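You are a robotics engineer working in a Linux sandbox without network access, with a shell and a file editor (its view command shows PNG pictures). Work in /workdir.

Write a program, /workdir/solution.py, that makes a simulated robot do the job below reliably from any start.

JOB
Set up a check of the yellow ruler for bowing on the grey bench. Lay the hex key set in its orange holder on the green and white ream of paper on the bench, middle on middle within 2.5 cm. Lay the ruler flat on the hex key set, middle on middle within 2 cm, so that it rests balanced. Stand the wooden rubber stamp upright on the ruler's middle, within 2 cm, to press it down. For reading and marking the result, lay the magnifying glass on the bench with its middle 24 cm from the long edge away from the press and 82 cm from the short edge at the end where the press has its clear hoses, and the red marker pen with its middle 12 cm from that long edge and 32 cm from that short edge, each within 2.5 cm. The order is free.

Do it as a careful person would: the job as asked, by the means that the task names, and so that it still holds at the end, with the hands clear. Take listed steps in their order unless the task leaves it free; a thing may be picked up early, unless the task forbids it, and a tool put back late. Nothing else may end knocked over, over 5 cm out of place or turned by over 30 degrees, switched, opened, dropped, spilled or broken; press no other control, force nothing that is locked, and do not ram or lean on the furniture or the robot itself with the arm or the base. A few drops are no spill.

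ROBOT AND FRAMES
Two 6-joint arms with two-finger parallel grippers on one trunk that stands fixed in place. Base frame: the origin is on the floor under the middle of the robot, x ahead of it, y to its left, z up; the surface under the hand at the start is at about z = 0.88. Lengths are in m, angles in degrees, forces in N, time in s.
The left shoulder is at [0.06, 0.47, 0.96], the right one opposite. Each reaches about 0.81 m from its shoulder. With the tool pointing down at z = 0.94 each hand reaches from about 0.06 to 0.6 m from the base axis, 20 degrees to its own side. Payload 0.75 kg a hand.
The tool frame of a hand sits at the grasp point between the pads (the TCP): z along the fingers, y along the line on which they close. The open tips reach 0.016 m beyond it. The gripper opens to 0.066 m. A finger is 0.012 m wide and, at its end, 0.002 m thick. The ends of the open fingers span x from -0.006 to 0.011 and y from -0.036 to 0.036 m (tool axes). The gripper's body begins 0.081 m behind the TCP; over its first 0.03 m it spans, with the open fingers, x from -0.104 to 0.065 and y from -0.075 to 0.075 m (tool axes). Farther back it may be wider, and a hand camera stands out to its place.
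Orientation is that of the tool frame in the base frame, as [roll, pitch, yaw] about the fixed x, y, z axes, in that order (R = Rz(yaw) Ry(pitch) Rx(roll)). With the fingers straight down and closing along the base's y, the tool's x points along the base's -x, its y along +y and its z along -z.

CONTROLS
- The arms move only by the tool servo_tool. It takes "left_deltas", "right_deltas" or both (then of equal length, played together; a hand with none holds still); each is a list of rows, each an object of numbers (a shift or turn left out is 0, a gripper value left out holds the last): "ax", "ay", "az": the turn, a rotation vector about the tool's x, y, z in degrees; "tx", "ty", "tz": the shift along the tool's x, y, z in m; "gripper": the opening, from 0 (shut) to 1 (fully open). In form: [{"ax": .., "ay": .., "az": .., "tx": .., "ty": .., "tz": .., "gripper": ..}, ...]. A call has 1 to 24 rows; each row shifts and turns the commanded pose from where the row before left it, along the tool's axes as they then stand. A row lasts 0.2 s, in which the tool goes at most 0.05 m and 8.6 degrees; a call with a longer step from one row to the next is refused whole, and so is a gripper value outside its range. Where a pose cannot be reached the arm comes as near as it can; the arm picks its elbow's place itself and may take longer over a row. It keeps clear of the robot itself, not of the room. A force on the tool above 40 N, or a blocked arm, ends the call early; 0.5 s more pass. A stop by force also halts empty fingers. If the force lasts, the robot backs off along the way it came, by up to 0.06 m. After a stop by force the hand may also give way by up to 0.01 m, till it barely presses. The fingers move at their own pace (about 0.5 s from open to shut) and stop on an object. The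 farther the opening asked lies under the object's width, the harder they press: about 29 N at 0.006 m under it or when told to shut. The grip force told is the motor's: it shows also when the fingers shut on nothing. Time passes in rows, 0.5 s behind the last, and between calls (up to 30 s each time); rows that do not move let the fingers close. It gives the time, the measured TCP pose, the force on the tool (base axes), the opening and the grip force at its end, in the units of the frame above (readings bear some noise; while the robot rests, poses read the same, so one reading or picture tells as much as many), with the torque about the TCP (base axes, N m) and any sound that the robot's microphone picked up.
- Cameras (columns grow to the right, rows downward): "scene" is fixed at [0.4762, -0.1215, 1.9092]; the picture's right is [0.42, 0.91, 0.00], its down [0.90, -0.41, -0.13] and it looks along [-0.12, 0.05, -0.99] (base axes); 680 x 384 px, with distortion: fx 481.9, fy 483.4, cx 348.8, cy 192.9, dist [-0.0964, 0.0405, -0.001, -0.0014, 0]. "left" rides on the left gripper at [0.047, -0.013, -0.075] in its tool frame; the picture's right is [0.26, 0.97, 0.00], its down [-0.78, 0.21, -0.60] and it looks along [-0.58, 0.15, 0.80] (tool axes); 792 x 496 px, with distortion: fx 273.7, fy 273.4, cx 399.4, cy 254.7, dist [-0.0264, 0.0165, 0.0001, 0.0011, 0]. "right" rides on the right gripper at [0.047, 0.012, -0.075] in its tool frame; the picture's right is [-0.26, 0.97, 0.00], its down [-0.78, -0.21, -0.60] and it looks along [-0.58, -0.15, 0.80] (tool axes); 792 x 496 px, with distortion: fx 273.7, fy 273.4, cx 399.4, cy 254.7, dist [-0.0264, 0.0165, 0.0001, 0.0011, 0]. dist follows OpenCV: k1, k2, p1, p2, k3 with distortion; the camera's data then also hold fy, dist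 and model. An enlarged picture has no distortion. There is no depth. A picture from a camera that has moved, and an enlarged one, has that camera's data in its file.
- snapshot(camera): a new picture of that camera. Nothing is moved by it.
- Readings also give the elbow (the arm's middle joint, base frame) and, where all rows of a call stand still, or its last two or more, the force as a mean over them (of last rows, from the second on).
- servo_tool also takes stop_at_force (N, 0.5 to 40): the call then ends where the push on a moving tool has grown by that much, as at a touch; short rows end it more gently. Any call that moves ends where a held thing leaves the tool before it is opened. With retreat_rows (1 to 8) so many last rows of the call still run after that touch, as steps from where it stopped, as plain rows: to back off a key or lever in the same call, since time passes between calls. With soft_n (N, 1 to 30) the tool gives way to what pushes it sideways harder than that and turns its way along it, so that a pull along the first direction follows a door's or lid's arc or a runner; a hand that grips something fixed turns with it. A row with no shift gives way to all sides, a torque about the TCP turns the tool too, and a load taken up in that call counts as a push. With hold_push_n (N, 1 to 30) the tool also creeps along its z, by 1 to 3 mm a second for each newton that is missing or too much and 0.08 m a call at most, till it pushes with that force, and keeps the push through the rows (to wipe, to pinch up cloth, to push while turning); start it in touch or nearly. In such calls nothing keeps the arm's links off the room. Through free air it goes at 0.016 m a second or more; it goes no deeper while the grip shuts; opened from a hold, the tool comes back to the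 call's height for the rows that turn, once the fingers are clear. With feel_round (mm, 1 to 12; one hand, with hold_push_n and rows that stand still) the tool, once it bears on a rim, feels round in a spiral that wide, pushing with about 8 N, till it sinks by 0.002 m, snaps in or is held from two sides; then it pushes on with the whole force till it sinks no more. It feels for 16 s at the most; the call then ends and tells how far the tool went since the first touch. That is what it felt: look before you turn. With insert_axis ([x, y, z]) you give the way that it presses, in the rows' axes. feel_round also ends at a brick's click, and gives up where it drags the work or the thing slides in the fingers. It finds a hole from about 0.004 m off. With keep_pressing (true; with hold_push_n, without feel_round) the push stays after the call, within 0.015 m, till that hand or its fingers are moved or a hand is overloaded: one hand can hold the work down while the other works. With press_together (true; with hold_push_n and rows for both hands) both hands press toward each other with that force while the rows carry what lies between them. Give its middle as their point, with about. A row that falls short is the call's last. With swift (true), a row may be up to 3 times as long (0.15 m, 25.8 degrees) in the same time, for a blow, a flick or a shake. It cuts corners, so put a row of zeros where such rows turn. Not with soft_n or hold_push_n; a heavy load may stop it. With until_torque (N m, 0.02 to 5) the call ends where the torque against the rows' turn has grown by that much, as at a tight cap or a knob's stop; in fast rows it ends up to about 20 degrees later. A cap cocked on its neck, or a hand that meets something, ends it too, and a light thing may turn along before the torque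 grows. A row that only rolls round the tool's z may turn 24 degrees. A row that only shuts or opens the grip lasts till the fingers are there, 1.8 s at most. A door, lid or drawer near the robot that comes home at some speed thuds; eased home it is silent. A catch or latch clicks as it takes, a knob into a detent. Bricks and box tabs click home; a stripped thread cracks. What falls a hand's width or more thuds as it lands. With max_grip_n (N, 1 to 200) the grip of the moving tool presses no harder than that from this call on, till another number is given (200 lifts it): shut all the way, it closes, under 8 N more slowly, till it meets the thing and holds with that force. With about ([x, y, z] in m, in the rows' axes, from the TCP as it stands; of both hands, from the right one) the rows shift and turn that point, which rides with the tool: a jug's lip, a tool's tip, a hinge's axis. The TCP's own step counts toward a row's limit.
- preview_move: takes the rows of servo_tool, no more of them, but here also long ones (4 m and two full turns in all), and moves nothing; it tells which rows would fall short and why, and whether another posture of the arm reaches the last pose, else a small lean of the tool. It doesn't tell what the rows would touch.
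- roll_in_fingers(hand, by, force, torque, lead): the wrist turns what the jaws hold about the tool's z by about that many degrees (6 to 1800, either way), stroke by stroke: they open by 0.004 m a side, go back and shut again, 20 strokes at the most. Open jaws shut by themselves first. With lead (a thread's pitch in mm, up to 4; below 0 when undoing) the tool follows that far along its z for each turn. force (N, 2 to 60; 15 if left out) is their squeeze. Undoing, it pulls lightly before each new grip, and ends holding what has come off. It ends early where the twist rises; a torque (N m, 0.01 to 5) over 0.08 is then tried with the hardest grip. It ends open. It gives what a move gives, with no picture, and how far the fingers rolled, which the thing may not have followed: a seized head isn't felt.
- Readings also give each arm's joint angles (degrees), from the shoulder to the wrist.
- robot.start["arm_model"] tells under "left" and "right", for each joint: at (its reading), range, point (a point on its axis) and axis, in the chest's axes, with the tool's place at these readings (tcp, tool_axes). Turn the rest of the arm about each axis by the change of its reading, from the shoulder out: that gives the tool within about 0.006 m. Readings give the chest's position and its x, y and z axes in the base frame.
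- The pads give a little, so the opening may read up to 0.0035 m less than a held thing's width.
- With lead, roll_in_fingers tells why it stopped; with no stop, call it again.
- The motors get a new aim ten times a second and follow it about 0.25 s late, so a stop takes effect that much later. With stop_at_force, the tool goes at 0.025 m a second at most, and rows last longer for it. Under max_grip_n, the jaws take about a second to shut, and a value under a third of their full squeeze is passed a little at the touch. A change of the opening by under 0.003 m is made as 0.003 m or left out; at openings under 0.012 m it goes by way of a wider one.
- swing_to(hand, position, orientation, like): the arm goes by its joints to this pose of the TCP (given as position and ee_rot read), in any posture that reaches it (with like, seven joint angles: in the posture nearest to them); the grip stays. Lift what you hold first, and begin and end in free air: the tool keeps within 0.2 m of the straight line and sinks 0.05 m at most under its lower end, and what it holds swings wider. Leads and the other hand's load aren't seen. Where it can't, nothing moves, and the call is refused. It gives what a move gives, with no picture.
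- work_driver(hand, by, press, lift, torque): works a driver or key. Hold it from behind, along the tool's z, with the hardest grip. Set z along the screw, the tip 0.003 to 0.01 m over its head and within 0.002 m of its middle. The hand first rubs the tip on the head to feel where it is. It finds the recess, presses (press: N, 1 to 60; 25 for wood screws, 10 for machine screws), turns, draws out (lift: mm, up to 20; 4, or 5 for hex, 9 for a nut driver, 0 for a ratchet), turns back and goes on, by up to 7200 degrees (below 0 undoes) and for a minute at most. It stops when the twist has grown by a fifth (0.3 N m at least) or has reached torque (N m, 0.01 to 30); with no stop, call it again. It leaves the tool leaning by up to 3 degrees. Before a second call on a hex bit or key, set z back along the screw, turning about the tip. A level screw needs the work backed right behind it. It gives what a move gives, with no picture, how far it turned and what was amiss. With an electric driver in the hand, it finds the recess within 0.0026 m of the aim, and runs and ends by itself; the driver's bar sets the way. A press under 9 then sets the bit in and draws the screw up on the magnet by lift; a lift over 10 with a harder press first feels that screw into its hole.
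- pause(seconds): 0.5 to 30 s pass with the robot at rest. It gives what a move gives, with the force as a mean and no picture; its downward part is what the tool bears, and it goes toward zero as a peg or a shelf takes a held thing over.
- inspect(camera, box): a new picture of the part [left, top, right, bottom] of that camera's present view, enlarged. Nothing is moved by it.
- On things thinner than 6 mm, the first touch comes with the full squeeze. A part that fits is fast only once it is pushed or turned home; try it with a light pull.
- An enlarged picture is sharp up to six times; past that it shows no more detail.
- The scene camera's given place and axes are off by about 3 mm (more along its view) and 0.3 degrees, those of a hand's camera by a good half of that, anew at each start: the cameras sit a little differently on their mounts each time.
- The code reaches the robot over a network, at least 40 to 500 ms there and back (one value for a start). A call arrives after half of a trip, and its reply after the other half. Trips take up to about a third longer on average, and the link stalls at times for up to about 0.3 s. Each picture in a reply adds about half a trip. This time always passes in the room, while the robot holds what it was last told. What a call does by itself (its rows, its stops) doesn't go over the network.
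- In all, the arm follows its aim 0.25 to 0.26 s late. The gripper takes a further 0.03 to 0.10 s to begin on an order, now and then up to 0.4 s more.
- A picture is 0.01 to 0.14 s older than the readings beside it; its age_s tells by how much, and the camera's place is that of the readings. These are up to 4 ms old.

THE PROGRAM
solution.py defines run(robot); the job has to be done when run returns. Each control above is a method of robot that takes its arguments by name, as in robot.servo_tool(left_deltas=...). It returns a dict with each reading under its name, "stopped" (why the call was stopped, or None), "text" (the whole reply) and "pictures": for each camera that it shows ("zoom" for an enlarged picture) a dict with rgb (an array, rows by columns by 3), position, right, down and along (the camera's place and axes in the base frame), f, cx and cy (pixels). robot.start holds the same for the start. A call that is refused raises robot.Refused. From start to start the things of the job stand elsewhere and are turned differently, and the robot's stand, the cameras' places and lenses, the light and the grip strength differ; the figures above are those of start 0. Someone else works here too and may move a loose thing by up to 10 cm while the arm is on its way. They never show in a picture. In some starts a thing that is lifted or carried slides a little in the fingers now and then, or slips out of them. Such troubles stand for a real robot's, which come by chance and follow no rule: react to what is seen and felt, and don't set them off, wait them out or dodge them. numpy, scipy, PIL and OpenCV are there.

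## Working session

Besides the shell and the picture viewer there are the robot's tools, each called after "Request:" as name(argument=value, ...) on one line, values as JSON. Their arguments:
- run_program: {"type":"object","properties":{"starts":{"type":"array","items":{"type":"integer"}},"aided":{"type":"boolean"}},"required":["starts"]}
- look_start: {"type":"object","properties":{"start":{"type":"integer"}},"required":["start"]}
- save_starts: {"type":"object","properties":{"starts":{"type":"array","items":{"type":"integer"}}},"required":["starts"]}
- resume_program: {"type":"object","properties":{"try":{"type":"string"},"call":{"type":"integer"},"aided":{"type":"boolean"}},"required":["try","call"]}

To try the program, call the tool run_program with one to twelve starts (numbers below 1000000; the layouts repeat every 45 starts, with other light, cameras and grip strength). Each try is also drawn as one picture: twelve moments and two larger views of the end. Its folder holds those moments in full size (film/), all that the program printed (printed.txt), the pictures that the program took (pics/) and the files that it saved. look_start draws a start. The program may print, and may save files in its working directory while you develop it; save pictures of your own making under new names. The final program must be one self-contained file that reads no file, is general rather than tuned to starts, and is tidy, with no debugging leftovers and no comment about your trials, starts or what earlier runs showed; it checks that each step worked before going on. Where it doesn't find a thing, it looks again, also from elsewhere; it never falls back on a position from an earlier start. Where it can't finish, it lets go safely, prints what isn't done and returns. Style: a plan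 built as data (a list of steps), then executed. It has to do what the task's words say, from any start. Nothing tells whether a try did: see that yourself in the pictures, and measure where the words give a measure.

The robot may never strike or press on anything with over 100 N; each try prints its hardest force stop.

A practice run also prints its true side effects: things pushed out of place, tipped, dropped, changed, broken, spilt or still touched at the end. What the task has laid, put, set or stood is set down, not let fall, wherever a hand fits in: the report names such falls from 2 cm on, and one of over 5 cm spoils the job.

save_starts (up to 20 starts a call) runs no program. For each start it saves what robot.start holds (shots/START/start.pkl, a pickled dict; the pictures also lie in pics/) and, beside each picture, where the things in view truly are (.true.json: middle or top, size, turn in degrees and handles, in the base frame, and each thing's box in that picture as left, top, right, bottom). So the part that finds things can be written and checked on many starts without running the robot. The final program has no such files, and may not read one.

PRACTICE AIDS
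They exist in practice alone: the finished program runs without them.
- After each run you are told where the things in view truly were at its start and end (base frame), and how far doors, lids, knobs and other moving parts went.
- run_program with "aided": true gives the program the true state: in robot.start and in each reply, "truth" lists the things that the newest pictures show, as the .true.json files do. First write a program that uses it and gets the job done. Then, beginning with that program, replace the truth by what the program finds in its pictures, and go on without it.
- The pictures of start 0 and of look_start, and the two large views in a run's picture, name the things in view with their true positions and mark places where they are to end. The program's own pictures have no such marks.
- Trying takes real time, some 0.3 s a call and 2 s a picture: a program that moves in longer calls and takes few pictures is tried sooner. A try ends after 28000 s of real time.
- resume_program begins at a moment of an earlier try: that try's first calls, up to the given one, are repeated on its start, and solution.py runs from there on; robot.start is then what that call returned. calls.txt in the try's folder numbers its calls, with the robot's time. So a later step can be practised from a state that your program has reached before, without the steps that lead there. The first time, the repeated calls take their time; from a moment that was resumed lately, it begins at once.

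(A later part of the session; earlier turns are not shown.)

View /workdir/pics/m.jpg

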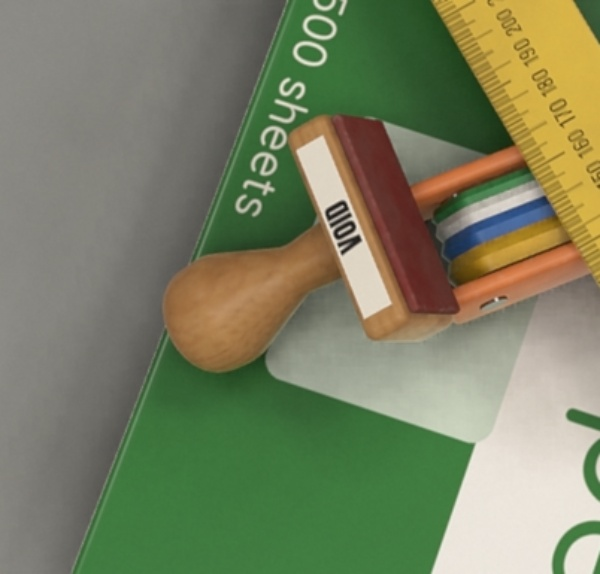

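```bash
cd /workdir && wc -l src/*.py && cat build.py && cat src/a_geometry.py src/b_things.py
```

```text
   88 src/a_geometry.py
  210 src/b_things.py
  222 src/c_vision.py
  304 src/d_scene.py
  243 src/e_arm.py
  216 src/f_planner.py
  563 src/g_job.py
 1846 total
import glob,sys
s=''.join(open(f).read()+('\n' if i else '') for i,f in enumerate(sorted(glob.glob('/workdir/src/[a-z]_*.py'))))
import re
s=re.sub(r'\n{2,}(# -{10,} [a-z ]+\n)',r'\n\n\n\1',s).rstrip()+'\n'
if 'dev' in sys.argv:
    d=open('/workdir/dev_hooks.py').read()
    for a in sys.argv:
        if a.startswith('FORCE='): d=d.replace('FORCE={}',a)
        if a.startswith('NOEDGE='): d=d.replace('NOEDGE=0',a)
        if a.startswith('MOST_TRIES='): d=d.replace('\nnp.set_print','\n'+a+'\nnp.set_print')
    s+='\n\n'+d
open('/workdir/solution.py','w').write(s); compile(s,'solution.py','exec'); print(len(s.splitlines()),'lines')
"""Sets up a check of the ruler for bowing: hex key set on the ream, ruler on the hex key set,
stamp on the ruler, and the magnifying glass and the marker at their places on the bench.

The scene camera finds the things and the bench's edges.  Each hand camera is then matched to
that scene, which tells how far the arm truly is from its readings.  All places are in the base
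frame as the scene camera sees it; lengths are in metres, angles in radians.
"""
from collections import namedtuple

import cv2
import numpy as np
from scipy.spatial import ConvexHull, QhullError
from scipy.spatial.transform import Rotation

# ------------------------------------------------------------------------------------ geometry

DEG = np.pi / 180
UP = np.array([0.0, 0.0, 1.0])
BENCH_Z = 0.88


class Trouble(Exception):
    """A step did not work out."""


def turn_about(axis, angle):
    """Rotation matrices about the x (0), y (1) or z (2) axis, for one angle or many."""
    angle = np.asarray(angle, float)
    i, j = (axis + 1) % 3, (axis + 2) % 3
    matrix = np.zeros(angle.shape + (3, 3))
    matrix[..., axis, axis] = 1
    matrix[..., i, i] = matrix[..., j, j] = np.cos(angle)
    matrix[..., j, i] = np.sin(angle)
    matrix[..., i, j] = -np.sin(angle)
    return matrix


def pose_of(position, rotation=np.eye(3)):
    """Poses are 4 x 4 matrices; leading axes broadcast."""
    position, rotation = np.asarray(position, float), np.asarray(rotation, float)
    pose = np.zeros(np.broadcast_shapes(position.shape[:-1], rotation.shape[:-2]) + (4, 4))
    pose[..., :3, :3], pose[..., :3, 3], pose[..., 3, 3] = rotation, position, 1
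    return pose


def inverse(pose):
    back = np.swapaxes(pose[..., :3, :3], -1, -2)
    return pose_of(-(back @ pose[..., :3, 3:])[..., 0], back)


def apply(pose, points):
    return points @ np.swapaxes(pose[..., :3, :3], -1, -2) + pose[..., None, :3, 3]


def shifted(pose, shift):
    return pose_of(pose[..., :3, 3] + shift, pose[..., :3, :3])


def twisted(pose, twist):
    """The pose shifted by twist[:3] and turned about its own origin by twist[3:], in base axes."""
    turn = Rotation.from_rotvec(twist[..., 3:].reshape(-1, 3)).as_matrix().reshape(twist.shape[:-1] + (3, 3))
    return pose_of(pose[..., :3, 3] + twist[..., :3], turn @ pose[..., :3, :3])


def twist_between(start, end):
    return np.r_[end[:3, 3] - start[:3, 3], Rotation.from_matrix(end[:3, :3] @ start[:3, :3].T).as_rotvec()]


def heading(pose):
    return np.arctan2(pose[..., 1, 0], pose[..., 0, 0])


def wrapped(angle, period=2 * np.pi):
    return (angle + period / 2) % period - period / 2


def apart(a, b):
    """Horizontal distance between two poses."""
    return np.linalg.norm(a[..., :2, 3] - b[..., :2, 3], axis=-1)


def cross_matrix(v):
    return np.cross(np.eye(3), v)


def grid(*axes):
    return np.stack(np.meshgrid(*axes, indexing="ij"), -1).reshape(-1, len(axes))


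# -------------------------------------------------------------------------------------- things

class Solid:
    """A convex part: its faces for distances and hiding, its edges for outlines."""

    def __init__(self, corners, tint=None):
        hull = ConvexHull(corners)
        self.tint, self.corners = tint, corners[hull.vertices]
        self.faces = np.unique(hull.equations.round(6), axis=0)
        edges = []
        for face, neighbours in enumerate(hull.neighbors):
            for k, other in enumerate(neighbours):
                normals = hull.equations[[face, other], :3]
                if other > face and normals[0] @ normals[1] < 0.9999:
                    edges.append([*corners[np.delete(hull.simplices[face], k)], *normals])
        self.edges = np.array(edges)

    def distance(self, points):
        return (points @ self.faces[:, :3].T + self.faces[:, 3]).max(-1)

    def entry(self, eye, points):
        """Where the rays from the eye (0) through the points (1) enter the part; infinite if they miss it."""
        start = self.faces[:, :3] @ eye + self.faces[:, 3]
        slope = (points - eye) @ self.faces[:, :3].T
        slope[np.abs(slope) < 1e-12] = 1e-12
        at = -start / slope
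        enter = np.where(slope < 0, at, 0).max(1)
        leave = np.where(slope >= 0, at, np.inf).min(1)
        return np.where((enter < leave) & (leave > 0), enter, np.inf)

    def outline(self, eye):
        """Start, end and outward direction of the edges that bound the part as seen from the eye."""
        facing = np.einsum("ijk,ik->ij", self.edges[:, 2:], eye - self.edges[:, 0]) > 0
        edges = self.edges[facing[:, 0] != facing[:, 1]]
        return edges[:, 0], edges[:, 1], edges[:, 2] + edges[:, 3]


class Patch:
    """A level patch of colour, given by its border, anticlockwise from above."""

    def __init__(self, border, height, tint):
        self.tint, self.corners = tint, np.c_[border, np.full(len(border), height)]

    def outline(self, eye):
        count = len(self.corners) - 1 if eye[2] > self.corners[0, 2] else 0
        start, end = self.corners[:count], self.corners[1:count + 1]
        return start, end, np.cross(end - start, UP)


def block(x, y, z, tint=None):
    return Solid(grid(x, y, z), tint)


def turned(axis, profile, tint, centre=(0, 0, 0), sides=16, squash=1.0):
    """A body of revolution about the x or z axis, from (place along the axis, radius) pairs."""
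    angle = np.arange(sides) * 2 * np.pi / sides
    rings = [np.c_[np.full(sides, at), radius * np.cos(angle), squash * radius * np.sin(angle)]
             for at, radius in profile]
    return Solid(np.roll(np.vstack(rings), axis, 1) + centre, tint)


class Shape:
    """A kind of thing, with its long side along x and its middle at the origin.  Its rests are the ways
    it can lie on a level surface: as it should, or toppled."""

    def __init__(self, size, solids, patches=(), toppled=()):
        self.size, self.solids, self.rests = np.array(size), solids, [np.eye(3), *toppled]
        self.seen = [part for part in (*solids, *patches) if part.tint]
        self.corners = np.vstack([part.corners for part in (*solids, *patches)])
        self.bounds = self.corners.min(0), self.corners.max(0)
        points = np.vstack([self.corners] + [
            np.linspace(start, end, int(np.linalg.norm(end - start) / 0.008) + 2)
            for solid in solids for start, end in solid.edges[:, :2]])
        points = points[np.argsort(-np.linalg.norm(points / (np.ptp(points, axis=0) + 1e-6), axis=1))]
        self.skin = points[np.unique(points // 0.012, axis=0, return_index=True)[1]]

    def lying_at(self, x, y, yaw, support=BENCH_Z, rest=np.eye(3)):
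        height = support - (self.corners @ rest[2]).min()
        return pose_of(np.stack(np.broadcast_arrays(x, y, height), -1), turn_about(2, yaw) @ rest)

    def rest_near(self, pose):
        return max(self.rests, key=lambda rest: rest[2] @ pose[2, :3])

    def levelled(self, pose, support):
        rest = self.rest_near(pose)
        return self.lying_at(*pose[:2, 3], heading(pose[:3, :3] @ rest.T), support, rest)


REAM, HEX, RULER = "ream of paper", "hex key set", "ruler"
STAMP, GLASS, MARKER = "rubber stamp", "magnifying glass", "marker pen"
SHAPES = {
    REAM: Shape((0.300, 0.212, 0.0525), [block((-0.15, 0.15), (-0.106, 0.106), (-0.02625, 0.02625))], [
        Patch([(0.003, 0.0135), (0.1485, 0.0135), (0.1485, 0.105), (-0.1485, 0.105), (-0.1485, 0.0135),
               (-0.0755, 0.0135), (-0.0755, 0.076), (0.003, 0.076), (0.003, 0.0135)], 0.02625, "green"),
        Patch([(-0.148, 0.01), (-0.148, -0.1045), (0.148, -0.1045), (0.148, 0.01)], 0.02625, "white")]),
    HEX: Shape((0.105, 0.036, 0.028), [
        block((-0.052, 0.052), (0.0125, 0.018), (-0.014, 0.014), "orange"),
        block((-0.052, 0.052), (-0.018, -0.0125), (-0.014, 0.014), "orange"),
        block((-0.051, 0.051), (-0.0165, 0.0165), (-0.0135, 0.0135))], toppled=[turn_about(0, 90 * DEG)]),
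    RULER: Shape((0.312, 0.034, 0.003), [block((-0.156, 0.156), (-0.017, 0.017), (-0.0015, 0.0015), "yellow")]),
    STAMP: Shape((0.062, 0.032, 0.078), [
        Solid(np.vstack([grid((-0.0305, 0.0305), (-0.0128, 0.0128), (-0.036, -0.0235)),
                         grid((-0.0285, 0.0285), (-0.0148, 0.0148), (-0.036, -0.0235)),
                         grid((-0.0285, 0.0285), (-0.0128, 0.0128), [-0.0215])]), "wood"),
        block((-0.027, 0.027), (-0.0152, 0.0152), (-0.039, -0.03)),
        turned(2, [(-0.0215, 0.008), (-0.003, 0.007)], "wood"),
        turned(2, [(-0.003, 0.007), (0.0125, 0.0132), (0.0195, 0.0154), (0.0255, 0.0157), (0.0313, 0.0135),
                   (0.0356, 0.0088), (0.039, 0.002)], "wood")],
        toppled=[turn_about(0, 90 * DEG), turn_about(1, 107 * DEG)]),
    GLASS: Shape((0.190, 0.083, 0.018), [
        turned(2, [(-0.005, 0.0415), (0.005, 0.0415)], "dark", (-0.0535, 0, 0), 24),
        turned(0, [(-0.013, 0.0085), (0.015, 0.0085)], "dark", squash=0.72),
        turned(0, [(0.015, 0.0085), (0.06, 0.0125), (0.084, 0.012), (0.092, 0.008), (0.095, 0.002)], "dark",
               squash=0.72)]),
    MARKER: Shape((0.135, 0.020, 0.018), [
        turned(0, [(-0.0675, 0.007), (-0.063, 0.0092), (-0.021, 0.0092)], "red"),
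        turned(0, [(-0.018, 0.009), (0.0595, 0.009)], "white"),
        turned(0, [(0.0595, 0.0087), (0.0675, 0.0087)], "red")]),
}


# Set down like this, on an edge of its back, the key holder drops flat.
HOLDER_ON_EDGE = turn_about(0, 35 * DEG)


class Thing:
    def __init__(self, shape, pose):
        self.shape, self.pose = shape, pose

    def distance(self, points):
        """How far the points lie outside it; only roughly where that is far."""
        local = (points - self.pose[:3, 3]) @ self.pose[:3, :3]
        distance = np.maximum(self.shape.bounds[0] - local, local - self.shape.bounds[1]).max(-1)
        near = distance < 0.04
        distance[near] = np.maximum(distance[near], np.min([solid.distance(local[near])
                                                            for solid in self.shape.solids], 0))
        return distance

    def entry(self, eye, points, but=None):
        back = inverse(self.pose)
        eye, points = apply(back, eye[None])[0], apply(back, points)
        return np.min([np.full(len(points), np.inf)]
                      + [solid.entry(eye, points) for solid in self.shape.solids if solid is not but], 0)

    def surface(self, places, side=1):
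        """Height of its top (side 1) or its underside (side -1) at those places; infinitely far where it isn't."""
        far = self.pose[:3, 3] + 100 * side * UP
        return far[2] - 100 * side * self.entry(far, np.c_[places[:, :2], np.full(len(places), self.pose[2, 3])])

    def underside(self):
        corners = apply(self.pose, self.shape.corners)
        places = grid(*(np.arange(corners[:, k].min(), corners[:, k].max(), 0.003) for k in (0, 1)))
        heights = self.surface(places, -1)
        return np.vstack([np.c_[places, heights][np.isfinite(heights)], corners[corners[:, 2].argmin()]])

    def lies_on(self, other):
        """Whether it lies on the other, or closely over it, by more than a few millimetres."""
        underside = self.underside()
        tops = np.array([other.surface(underside + shift) for shift in grid((-0.003, 0.003), (-0.003, 0.003), [0])])
        return (np.abs(underside[:, 2] - tops - 0.012) < 0.018).all(0).sum() > 3

    def is_level(self):
        return self.shape.rest_near(self.pose)[2] @ self.pose[2, :3] > np.cos(1.5 * DEG)

    def is_holder_on_its_side(self):
        return self.shape is SHAPES[HEX] and abs(self.pose[2, 1]) > 0.7

    def top(self):
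        return apply(self.pose, self.shape.corners)[:, 2].max()

    def bottom(self):
        return apply(self.pose, self.shape.corners)[:, 2].min()


def ground(places, things):
    """Height of the highest surface at those places."""
    return np.max([np.full(len(places), BENCH_Z)] + [thing.surface(places) for thing in things], 0)


def settled(shape, pose, supports):
    """The pose in which the thing comes to rest on the supports, with its middle staying over its place.
    If it is about to tip lengthwise, it does."""
    for _ in range(5):
        underside = Thing(shape, pose).underside()
        lifts = np.c_[underside[:, :2] - pose[:2, 3], ground(underside, supports) - underside[:, 2]]
        planes = ConvexHull(np.vstack([lifts, grid((-1, 1), (-1, 1), [-10])])).equations
        planes = planes[planes[:, 2] > 0.01]
        planes /= -planes[:, 2:3]
        slopes = planes[:, :2] @ pose[:2, 0] + pose[2, 0]
        rise_x, rise_y, _, lift = planes[(planes[:, 3] - 0.006 * np.abs(slopes)).argmin()]
        pose = twisted(pose, np.r_[0, 0, lift, np.clip(np.arctan((rise_y, -rise_x)), -0.5, 0.5), 0])
    return pose


FULL_OPENING = 0.066
TIP = 0.016
# Sections of a finger: how far behind the tip, inner face, outer face, least x, greatest x.
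FINGER_BULK = [(0.000, 0.000, 0.002, -0.004, 0.008), (0.055, 0.006, 0.025, -0.020, 0.026),
               (0.070, 0.008, 0.028, -0.024, 0.032), (0.097, 0.008, 0.028, -0.020, 0.022)]
FINGER_AS_SEEN = [(0.000, -0.0004, 0.0022, -0.001, 0.0086), (0.025, 0.0022, 0.0136, -0.0101, 0.0134),
                  (0.070, 0.0068, 0.0342, -0.0266, 0.0221)]


def fingers(sections, opening, margin=0.0, tint=None):
    """That part of both fingers in the tool frame, grown by the margin."""
    corners = np.vstack([
        grid((low - margin, high + margin), (inner - margin, outer + margin), [TIP - back + margin * (back == 0)])
        for back, inner, outer, low, high in sections]) + (0, opening / 2, 0)
    return [Solid(corners, tint), Solid(corners * (1, -1, 1), tint)]
```

```bash
cd /workdir && cat src/g_job.py
```

```text
# ------------------------------------------------------------------------------------- the job

# A step lays a thing on another thing, or at distances from the bench's long and short edge.  It counts as
# done within the first distance (a good part of what is allowed), and may aim off by the second for room or reach.
Step = namedtuple("Step", "name onto within leeway")
PLAN = [
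    Step(HEX, REAM, 0.019, 0.012),
    Step(MARKER, (0.12, 0.32), 0.021, 0.018),
    Step(RULER, HEX, 0.011, 0.0),
    Step(STAMP, RULER, 0.011, 0.0),
    Step(GLASS, (0.24, 0.82), 0.021, 0.018),
]
EASY, HARD, DETOUR = 5.0, 12.0, 4.0
MOST_TRIES, MOST_DEAD_ENDS, MOST_REAM_SHIFT = 32, 3, 0.03
OVER_LOOSE_THINGS = BENCH_Z + SHAPES[STAMP].size[2] - 0.005
YAWS = DEG * np.arange(0, 360, 10)
Load = namedtuple("Load", "arm name grasp")


def crossing_costs(ruler_yaws, hex_yaws):
    """The ruler lies safest across both rails of the key holder."""
    angle = np.abs(wrapped(ruler_yaws - hex_yaws, np.pi))
    return np.where(angle > 28 * DEG, excess(65 * DEG - angle, 22 * DEG), np.inf)


class Job:
    def __init__(self, robot):
        self.scene = Scene(robot)
        self.arms = [Arm(robot, "left"), Arm(robot, "right")]
        self.load, self.alarms, self.failures, self.fallen = None, [], [], set()
        self.ream_shift, self.dead_ends, self.cleared = 0.0, 0, None

    # ---- seeing

    def lying_things(self):
        return [name for name in SHAPES if not (self.load and name == self.load.name)]

    def missing(self):
        return [name for name in self.lying_things() if name not in self.scene.things]

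    def survey(self):
        """Brings the scene up to date, with the hand cameras too where the scene camera doesn't suffice."""
        scene = self.scene
        scene.look(self.blockers(self.load.arm) if self.load else [])
        overview = scene.view
        scene.update(self.lying_things())
        scene.measure_bench()
        if not scene.cards:
            scene.find_cards()
        for arm in self.arms if not self.load else ():
            for lookout in arm.lookouts:
                if self.missing() or scene.edges is None:
                    self.search_from(arm, lookout)
            self.park(arm)
        if scene.edges is None:
            raise Trouble("the bench's edges are not to be seen")
        if self.missing():
            print("Not to be seen: " + ", ".join(self.missing()) + ".")
        elif not scene.clutter and not self.load:
            scene.find_clutter(overview)

    def search_from(self, arm, lookout):
        self.travel(arm, lookout)
        self.scene.take_view(self.look(arm), arm.hand)
        if arm.calibrated:
            self.scene.measure_bench()
        for name in self.missing():
            self.scene.search(name)

    def look(self, arm):
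        """Matches the hand camera to the scene, where it shows enough of it, and learns the arm's errors
        from that.  Returns the view."""
        scene, view = self.scene, arm.picture()
        if self.load:
            view.blockers.append(self.held())
        view.balance(scene.on_bench, scene.others())
        effects = arm.expect(arm.joints, view.eye)
        spread, start, blockers = effects @ arm.spread @ effects.T, view.pose, view.blockers
        doubt = np.sqrt(np.trace(spread[:3, :3])) / (view.eye[2] - BENCH_Z) + np.sqrt(np.trace(spread[3:, 3:]))
        information, share = fit_camera(view, [*scene.things.values(), *scene.cards], spread,
                                        int(np.clip(2 * doubt * view.focal[0], 20, 60)))
        if share > (0.4 if arm.calibrated else 0.65):
            arm.learn(effects, twist_between(start, view.pose), information)
        else:
            view.pose, view.blockers = start, blockers
        return view

    def calibrate(self, arm):
        for lookout in arm.lookouts:
            if not arm.calibrated:
                self.travel(arm, lookout)
                self.look(arm)
        if not arm.calibrated:
            raise Trouble(f"the {arm.hand} camera doesn't show the things where they were")

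    def look_at(self, arm, name):
        """Looks from the hand, and brings that thing's pose up to date.  Returns the view."""
        view, scene = self.look(arm), self.scene
        if name and agreement(view, scene.things[name], scene.others(name)) is not None:
            thing = Thing(SHAPES[name], scene.things[name].pose)
            spread = resting_spread(0.004, 0.05) if thing.is_level() else LOOSE_SPREAD
            if fit_thing(view, thing, scene.others(name), spread, 14) > 0.4:
                scene.things[name] = thing
            else:
                self.raise_alarm(name)
        return view

    def check_scene(self, arm):
        self.scene.look(self.blockers(arm))
        for name in self.scene.things:
            if self.scene.has_moved(name):
                self.raise_alarm(name)

    def raise_alarm(self, name):
        """The thing seems to have moved.  That is let pass only if it was found at this very place again."""
        pose = self.scene.things[name].pose
        if not any(key == name and apart(pose, earlier) < 0.006 for key, earlier in self.alarms):
            self.alarms.append((name, pose))
            self.scene.unsure.add(name)
            raise Trouble(f"the {name} is not where it was")

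    def blockers(self, arm):
        return [arm.bulk(), self.held()] if self.load else [arm.bulk()]

    def held(self):
        return Thing(SHAPES[self.load.name], self.load.arm.pose @ inverse(self.load.grasp))

    def look_at_load(self, view):
        """Finds how the thing sits in the fingers now."""
        arm, name, grasp = self.load
        thing = view.blockers.pop()
        axes = np.kron(np.eye(2), arm.pose[:3, :3])
        spread = axes @ np.diag([0.008, 0.002, 0.006, 0.01, 0.08, 0.02]) ** 2 @ axes.T
        best = 0.5
        for slide, swing in ((0, 0), (0.006, 0), (0.012, 0), (0, 15), (0, -15), (0, 30), (0, -30)):
            hand = shifted(arm.pose @ pose_of(0 * UP, turn_about(1, swing * DEG)), -slide * UP)
            slid = Thing(thing.shape, hand @ inverse(grasp))
            share = fit_thing(view, slid, [], spread, 30) if best < 0.9 else 0
            if share > best:
                best, self.load = share + 0.1, Load(arm, name, inverse(slid.pose) @ arm.pose)

    # ---- choosing

    def goal(self, step):
        """The place for the thing's middle, and the level of what it rests on there."""
        if step.onto in SHAPES:
            base = self.scene.things[step.onto]
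            return base.pose[:2, 3], base.top()
        return self.scene.bench_place(*step.onto), BENCH_Z

    def is_done(self, step):
        things = self.scene.things
        if step.name not in things or step.name in self.fallen or not self.is_ready(step):
            return False
        (place, level), thing = self.goal(step), things[step.name]
        return (np.linalg.norm(thing.pose[:2, 3] - place) < step.within and abs(thing.bottom() - level) < 0.0025
                and thing.pose[2, 2] > 0.99)

    def is_ready(self, step):
        if self.scene.edges is None or (step.onto in SHAPES and step.onto not in self.scene.things):
            return False
        return all(self.is_done(earlier) for earlier in PLAN if earlier.name == step.onto)

    def penalties(self, arm, name, grasps):
        """Grasps like one that has failed cost more."""
        return sum(2 * np.exp(-(((grasps - failed.grasp) * (2, 2, 2, 30)) ** 2).sum((1, 2)))
                   for failed in self.failures if failed.arm is arm and failed.name == name)

    def takings(self, name, obstacles):
        """Each arm with its grasps and what they cost.  Closing fingertips should not scrape over a light thing."""
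        if self.load and self.load.name == name:
            return [(self.load.arm, self.load.grasp[None], np.zeros(1))]
        start = self.scene.things[name].pose
        grasps, costs = grasps_of(name, start)
        tips = apply(shifted(start @ grasps, -0.007 * UP), finger_points(GRIPS[name].width + 0.01))
        costs += HARD * (room(tips, [thing for thing in obstacles if thing.shape is not SHAPES[REAM]]) < 0.002)
        return [(arm, grasps, costs + hold_costs(arm, name, grasps, start[None], obstacles)[:, 0]
                 + self.penalties(arm, name, grasps)) for arm in self.arms]

    def ends(self, step, obstacles):
        """Poses that would fulfil the step, with their costs."""
        (x, y), level = self.goal(step)
        square = heading(self.scene.things[REAM].pose)
        rings = [(0, 0)] + [(radius, square + angle) for radius in np.arange(0.006, step.leeway + 1e-6, 0.006)
                            for angle in np.arange(0, 2 * np.pi - 1e-6, np.pi / (4 if radius < 0.01 else 6))]
        ring, yaw = grid(np.arange(len(rings)), square + YAWS).T
        radius, angle = np.array(rings)[ring.astype(int)].T
        poses = SHAPES[step.name].lying_at(x + radius * np.cos(angle), y + radius * np.sin(angle), yaw, level)
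        costs = (radius / 0.008) ** 2 + lying_costs(step.name, poses, obstacles)
        if step.name == HEX:
            costs += (crossing_costs(YAWS, yaw[:, None]) + self.ruler_costs(x, y, level)).min(1)
        elif step.name == RULER:
            costs += crossing_costs(yaw, heading(self.scene.things[HEX].pose))
        elif step.name == STAMP:
            costs += 0.6 * np.sin(yaw - heading(self.scene.things[RULER].pose)) ** 2
        return poses, costs

    def ruler_costs(self, x, y, level):
        """How much harder than at the best it will be to lay the ruler on the hex key set there, for each yaw."""
        if RULER not in self.scene.things:
            return 0 * YAWS
        _, width, height = SHAPES[HEX].size
        stand = Thing(Shape((0, 0, 0), [turned(2, [(0, width / 2), (height, width / 2)], None)]), pose_of((x, y, level)))
        poses, obstacles = SHAPES[RULER].lying_at(x + 0 * YAWS, y, YAWS, level + height), [self.scene.things[REAM], stand]
        grasps, costs = grasps_of(RULER)
        direct, relayed = (best_move(RULER, takings, poses, 0 * YAWS, obstacles)[1] for takings in (
            self.takings(RULER, obstacles), [(arm, grasps, costs + DETOUR) for arm in self.arms]))
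        costs = np.minimum(np.minimum(direct, relayed), 50)
        return costs - costs.min()

    def spare_places(self, name, rest, obstacles):
        """Free poses in that rest on the bench and on the ream, with their costs."""
        x, y, yaw = grid(np.arange(0.28, 0.62, 0.04), np.arange(-0.5, 0.51, 0.05), YAWS[::2]).T
        ream, places = self.scene.things[REAM], np.c_[x, y, 0 * x]
        on_ream = (np.abs(apply(inverse(ream.pose), places)[:, :2]) < ream.shape.size[:2] / 2 - 0.045).all(1)
        on_ream &= name not in (MARKER, GLASS)
        poses = SHAPES[name].lying_at(x, y, yaw, np.where(on_ream, ream.top(), BENCH_Z), rest)
        poses = poses[self.scene.from_edges(apply(poses, SHAPES[name].corners)).min((1, 2)) > 0.01]
        costs = lying_costs(name, poses, obstacles)
        return poses[np.isfinite(costs)], costs[np.isfinite(costs)]

    def direct_move(self, step, obstacles):
        return best_move(step.name, self.takings(step.name, obstacles), *self.ends(step, obstacles), obstacles)[0]

    def move_aside(self, name, obstacles, onward):
        """The best move to a spare place; onward gives the later cost of each.  A toppled thing may stay so."""
        shape, moves, takings = SHAPES[name], [], self.takings(name, obstacles)
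        rest = shape.rest_near(self.held().pose if self.load else self.scene.things[name].pose)
        on_edge = is_sideways(takings[0][1]).any()
        for rest in [HOLDER_ON_EDGE] if on_edge else [rest] if rest is shape.rests[0] else [shape.rests[0], rest]:
            places, costs = self.spare_places(name, rest, obstacles)
            if not len(places):
                continue
            costs += DETOUR + onward(places @ pose_of(0 * UP, rest.T) if on_edge else places)
            for arm, grasps, taking in takings:
                stretch = excess(np.linalg.norm(places[:, :3, 3] - arm.shoulder, axis=1) - 0.52, 0.07)
                likely = np.argsort(costs + stretch)[:400]
                moves.append(best_move(name, [(arm, grasps, taking)], places[likely], costs[likely], obstacles)[0])
        return cheapest(moves)

    def relay_move(self, step, obstacles):
        """A move to where the other hand, or another grasp, can take the thing on."""
        ends = self.ends(step, obstacles)
        return self.move_aside(step.name, obstacles,
                               lambda places: onward_costs(self.arms, step.name, places, obstacles, *ends))

    def clearing_move(self, name):
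        """A move that only takes the thing, or the topmost one on it, away from the others."""
        scene = self.scene
        if name in scene.things:
            name = max([name, *scene.lying_on(name)], key=lambda key: scene.things[key].pose[2, 3])
        things = [thing for key, thing in scene.things.items() if key != REAM]
        goals = np.array([self.goal(step)[0] for step in PLAN if self.is_ready(step)])

        def crowding(places):
            gaps = np.linalg.norm(places[:, None, :2, 3] - goals, axis=-1).min(1)
            return excess(0.2 - gaps, 0.04) + sum(excess(0.15 - apart(places, thing.pose), 0.04) for thing in things)

        return self.move_aside(name, scene.others(name), crowding)

    def best_slide(self, name, presses, ends, end_costs, obstacles):
        poses, moves = np.array([self.scene.things[name].pose, *ends]), []
        for arm in self.arms:
            costs = hold_costs(arm, name, presses, poses, obstacles, shut=True)
            costs = (costs[:, :1] + costs[:, 1:]) / 2 + end_costs + np.reshape(self.penalties(arm, name, presses), (-1, 1))
            row, column = np.unravel_index(costs.argmin(), costs.shape)
            moves.append(Move(costs.min(), arm, name, presses[row], ends[column], slides=True))
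        return cheapest(moves)

    def dragging_move(self, step, obstacles):
        """A drag by the thing's top to where the fingers fit round it."""
        scene, name, thing = self.scene, step.name, self.scene.things[step.name]
        if any(costs.min(initial=np.inf) < EASY for _, _, costs in self.takings(name, obstacles)):
            return NO_MOVE
        turn, length = grid(DEG * np.arange(0, 360, 45), (0.03, 0.055)).T
        shifts = turn_about(2, heading(thing.pose) + turn)[..., 0] * length[:, None]
        ends, level = shifted(thing.pose, shifts), scene.support_under(name, thing.pose[:3, 3])[0]
        skins = [apply(shifted(thing.pose, share * shifts), thing.shape.skin) for share in np.linspace(0, 1, 12)]
        gaps = np.array([room_beside(skin, level + 0 * turn, obstacles) for skin in skins])
        free = ((gaps.min(0) > np.minimum(gaps[0], 0.004) - 0.002) & (scene.from_edges(ends[:, :3, 3]).min(1) > 0.04)
                & [scene.support_under(name, place)[0] == level for place in ends[:, :3, 3]])
        after = np.array([thing.shape.levelled(end, level) for end in ends])
        costs = 2 * DETOUR + length / 0.03 + onward_costs(self.arms, name, after, obstacles)
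        return self.best_slide(name, presses_on(thing, name), ends, np.where(free, costs, np.inf), obstacles)

    def room_making_move(self, step):
        """A short push on the ream, if it leaves no room at the step's place on the bench."""
        ream = self.scene.things[REAM]
        place = apply(inverse(ream.pose), np.array([(*self.goal(step)[0], BENCH_Z)]))[0, :2]
        gaps = np.abs(place) - ream.shape.size[:2] / 2
        side = gaps.argmax()
        length = min(0.02 - gaps[side], MOST_REAM_SHIFT - self.ream_shift)
        if step.onto in SHAPES or gaps[side] > 0.01 or length < 0.008:
            return NO_MOVE
        inward = turn_about(2, side * np.pi / 2 + (place[side] > 0) * np.pi)
        along, turn, lean = grid((0, -0.03, 0.03), DEG * np.arange(-30, 31, 15), DEG * np.array([30, 40])).T
        spots = np.c_[0 * along - ream.shape.size[side] / 2 - 0.012, along, 0 * along + 0.008]
        presses = pose_of(0 * UP, inward) @ tips_at(spots, tool_turn(turn, lean))
        return self.best_slide(REAM, presses, [ream.pose @ pose_of(length * inward[:, 0])], 0, self.scene.others(REAM))

    def next_move(self):
        """The first open step that is easy, else the least hard way on.  What was just cleared away waits its turn."""
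        scene = self.scene
        if REAM not in scene.things:
            raise Trouble(f"nothing can be done without the {REAM}")
        steps = [step for step in PLAN if self.is_ready(step) and not self.is_done(step)
                 and (step.name == self.load.name if self.load else step.name in scene.things)]
        steps = [step for step in steps if step.name != self.cleared] or steps
        free = [step for step in steps if self.load or not scene.lying_on(step.name)]
        best = cheapest([self.room_making_move(step) for step in steps if not self.load])
        if best.cost < HARD:
            return best
        for step in free:
            best = cheapest([best, self.direct_move(step, scene.others(step.name))])
            if best.cost < EASY:
                return best
        best = cheapest([best] + [self.relay_move(step, scene.others(step.name)) for step in free])
        if best.cost > HARD and not self.load:
            best = cheapest([best] + [self.dragging_move(step, scene.others(step.name)) for step in free])
        if best is NO_MOVE:
            best = cheapest([self.clearing_move(name) for name in self.in_the_way(steps)])
            self.cleared = best.name
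        if best is NO_MOVE:
            self.fallen.clear()
            raise Trouble("no way was found to go on")
        return best

    def in_the_way(self, steps):
        """Things without which there would be a way on with one of the steps."""
        scene = self.scene
        if self.load:
            return [self.load.name]

        def helps(name, step):
            obstacles = [thing for thing in scene.others(step.name) if thing is not scene.things[name]]
            return any(way(step, obstacles) is not NO_MOVE for way in (self.direct_move, self.relay_move, self.dragging_move))

        return [name for step in steps for name in scene.lying_on(step.name)] or [
            name for name in scene.things if name != REAM and any(name != step.name and helps(name, step) for step in steps)]

    # ---- moving

    def travel(self, arm, goal, floor=OVER_LOOSE_THINGS):
        points = finger_points(arm.width)
        if self.load:
            points = np.vstack([points, apply(inverse(self.load.grasp), SHAPES[self.load.name].skin)])
        arm.trim = np.zeros(6)
        arm.follow(route(arm, goal, points, self.scene.others(), floor), 0.02 if self.load else 0.035)

    def park(self, arm):
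        if apart(arm.chain(arm.joints)[0], arm.rest_pose) > 0.05:
            try:
                self.travel(arm, arm.rest_pose)
            except Trouble:
                arm.line_to(arm.pose @ pose_of(-0.1 * UP))
            arm.swing_to(arm.rest_pose)

    def hover(self, arm, tool):
        """Lines the hand up over that pose, at its present height if the arm reaches so far."""
        rises = np.linspace(arm.pose[2, 3] - tool[2, 3], 0, 20)
        reached = in_range(arm.joints_for(shifted(tool, rises[:, None] * UP)))
        arm.settle_at(shifted(tool, rises[reached.argmax()] * UP))

    def opening(self, name, tool):
        """Wide enough to be safe, with as much room outside the fingers as between them and the thing."""
        level = self.scene.things[name].bottom()
        gap = finger_room(tool[None], GRIPS[name].width, level, self.scene.others(name))[0] / 2
        return GRIPS[name].width + 2 * np.clip(gap, 0.0035, 0.011 if abs(tool[2, 1]) < 0.1 else 0.006)

    def is_holding(self, within=0.007):
        arm, name, grasp = self.load
        return abs(arm.width - (SHAPES[name].size[2] if is_sideways(grasp) else GRIPS[name].width) + 0.001) < within

    def check_load(self, within=0.007):
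        if not self.is_holding(within):
            raise Trouble(f"the {self.load.name} is not in the {self.load.arm.hand} hand as it should be")

    def tool_for(self, move, rise=0.0):
        return shifted(self.scene.things[move.name].pose @ move.grasp, rise * UP)

    def approach(self, move, opening, rise):
        """Brings the hand to that height over its grasp, checking on the way that all is still where it was.
        From here on the move counts as failed till it has worked."""
        arm = move.arm
        self.calibrate(arm)
        arm.grip(opening)
        for floor in (OVER_LOOSE_THINGS, BENCH_Z):
            self.travel(arm, self.tool_for(move, rise + 0.009), floor)
            self.check_scene(arm)
            self.look_at(arm, move.name)
        self.hover(arm, self.tool_for(move))
        self.failures.append(move)
        arm.sink_to(self.tool_for(move, rise))
        self.look_at(arm, move.name)
        self.hover(arm, self.tool_for(move))

    def feel_down(self, arm, tool, beyond):
        arm.sink_to(shifted(tool, 0.008 * UP))
        self.hover(arm, tool)
        return arm.lower_till_touch(tool, beyond)

    def check_faces(self, move):
        """Looks at the toppled key holder from its free side, to learn which way it has to be rolled."""
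        holder, ream = self.scene.things[HEX], self.scene.things[REAM]
        side = holder.pose[:3, 2] * np.sign((holder.pose - ream.pose)[:3, 3] @ holder.pose[:3, 2])
        self.calibrate(move.arm)
        self.travel(move.arm, shifted(self.tool_for(move, 0.06), 0.07 * side))
        if faces_the_other_way(self.look_at(move.arm, HEX), self.scene.things[HEX]):
            self.scene.things[HEX] = Thing(holder.shape, twisted(holder.pose, np.r_[0, 0, 0, np.pi * UP]))
            raise Trouble(f"the {HEX} lies the other way round")

    def take(self, move):
        """The fingertips go down till they touch if they are meant to come close to the support, or if the thing
        is thin; where nothing is under a thin thing, that takes them a little past it."""
        arm, name, grasp = move.arm, move.name, move.grasp
        if is_sideways(grasp):
            self.check_faces(move)
        self.approach(move, self.opening(name, self.tool_for(move)), overlap(name) + 0.006)
        tool, thing = self.tool_for(move), self.scene.things[name]
        tips = apply(tool, finger_points(arm.width))
        gap = (tips[:, 2] - ground(tips, self.scene.others(name))).min()
        if gap > 0.003 and overlap(name) > 0.005:
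            arm.sink_to(shifted(tool, 0.001 * UP))
            arm.settle_at(tool, 0.002)
        else:
            self.feel_down(arm, tool, 0.009 if gap < 0.003 else 0.006)
            arm.ease_off(0.001 * (overlap(name) > 0.005))
            if gap > 0.003:
                grasp = inverse(thing.pose) @ arm.pose
        arm.grip(0)
        self.load = Load(arm, name, grasp)
        self.check_load(0.0045)
        self.failures.pop()
        del self.scene.things[name]

    def slide(self, move):
        """Drags a light thing by its top, or pushes the ream by its side."""
        arm, name, scene = move.arm, move.name, self.scene
        shift = (move.end - scene.things[name].pose)[:3, 3]
        self.approach(move, 0, 0.025 if name == REAM else 0.012)
        start, lead = self.tool_for(move), (name == REAM) * 0.008 * shift / np.linalg.norm(shift)
        if name == REAM:
            arm.sink_to(start)
            self.ream_shift, scene.cards = self.ream_shift + np.linalg.norm(shift), []
        elif self.feel_down(arm, start, 0.012):
            start = shifted(arm.pose, -(0.01 if name == HEX else 0.004) * UP)
        else:
            raise Trouble(f"the {name} is not under the fingertips")
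        scene.things[name] = Thing(SHAPES[name], move.end)
        scene.unsure.add(name)
        arm.push(start, shift + lead)
        arm.ease_off()
        arm.line_to(shifted(arm.pose, 0.02 * UP - lead))

    def lay(self, move):
        """Sets the load down till it touches, and takes the pressure off so that the opening fingers drag nothing."""
        arm, name, things = move.arm, move.name, self.scene.things
        level = Thing(SHAPES[name], move.end).bottom()
        base = next((key for key, thing in things.items() if abs(thing.top() - level) < 0.001), None)
        relative = inverse(things[base].pose) @ move.end if base else None

        def tool(rise=0.0):
            """Where the hand is to be when the thing or the fingertips touch down, or so far above that."""
            pose = (things[base].pose @ relative if base else move.end) @ self.load.grasp
            return shifted(pose, (rise + max(0, level - apply(pose, finger_points(arm.width))[:, 2].min())) * UP)

        self.travel(arm, tool(0.02), BENCH_Z)
        self.check_scene(arm)
        for rise in (0.014, 0.008):
            self.check_load()
            self.look_at_load(self.look_at(arm, base))
            self.hover(arm, tool())
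            arm.sink_to(tool(rise))
        self.hover(arm, tool())
        if not arm.lower_till_touch(tool(), 0.014):
            raise Trouble(f"the {name} doesn't touch down")
        arm.ease_off(0.0015 if name == RULER else 0.0005)
        self.check_load()
        self.fallen.discard(name)
        self.let_go(level)

    def let_go(self, level=None):
        """Opens the hand, notes the thing as lying below it (on that level, if known), and draws the fingers out
        along their pads."""
        (arm, name, _), held = self.load, self.held()
        level = level or self.scene.support_under(name, held.pose[:3, 3])[0]
        self.scene.things[name] = Thing(held.shape, held.shape.levelled(held.pose, level))
        self.scene.unsure.add(name)
        self.load, arm.trim = None, np.zeros(6)
        arm.grip(min(self.opening(name, arm.pose), GRIPS[name].width + 0.012))
        out = UP - arm.pose[2, 1] * arm.pose[:3, 1]
        arm.line_to(shifted(arm.pose, (overlap(name) + 0.01) * out / np.linalg.norm(out)), 0.008)

    def recover(self):
        """After trouble, a hand that has lost its load opens, and one that has it leaves the scene camera's way.
        What has fallen has to be set down anew, wherever it has landed."""
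        if not self.load:
            return
        arm, name, _ = self.load
        if name in self.scene.things:
            self.let_go()
        elif not self.is_holding():
            self.fallen.add(name)
            self.let_go()
        else:
            aside = (arm.pose[:3, 3] + (0.4, arm.shoulder[1], arm.pose[2, 3])) / 2
            self.travel(arm, pose_of(aside, arm.pose[:3, :3]), BENCH_Z)

    def make_move(self):
        """Looks at the bench and makes the next move.  Returns whether all was found done instead."""
        self.recover()
        for arm in self.arms:
            if not (self.load and self.load.arm is arm):
                self.park(arm)
        self.dead_ends += 1
        self.survey()
        if all(self.is_done(step) for step in PLAN):
            return True
        move, self.dead_ends = self.next_move(), 0
        print(f"The {move.arm.hand} hand {'slides' if move.slides else 'carries'} the {move.name}.")
        if move.slides:
            self.slide(move)
        else:
            if not self.load:
                self.take(move)
            self.lay(move)
            self.cleared = self.cleared if self.cleared == move.name else None
        return False

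    def put_away(self):
        move = self.clearing_move(self.load.name)
        if move is not NO_MOVE:
            self.lay(move)

    def put_down_here(self):
        arm = self.load.arm
        arm.lower_till_touch(shifted(arm.pose, (BENCH_Z - self.held().bottom()) * UP), 0.01)
        self.let_go()

    def attempt(self, action, *arguments):
        try:
            return action(*arguments)
        except (Trouble, self.scene.robot.Refused, ValueError, QhullError) as trouble:
            print(f"Trouble: {trouble}.")

    def run(self):
        for arm in self.arms:
            self.attempt(arm.swing_to, arm.rest_pose)
        if any(self.attempt(self.make_move) for _ in range(MOST_TRIES) if self.dead_ends < MOST_DEAD_ENDS):
            print("All is done.")
            return
        for action in (self.recover, self.put_away, self.put_down_here):
            if self.load:
                self.attempt(action)
        for arm in self.arms:
            self.attempt(self.park, arm)
        self.attempt(self.survey)
        print("Not done: " + (", ".join(step.name for step in PLAN if not self.is_done(step)) or "nothing") + ".")


def run(robot):
    Job(robot).run()
```

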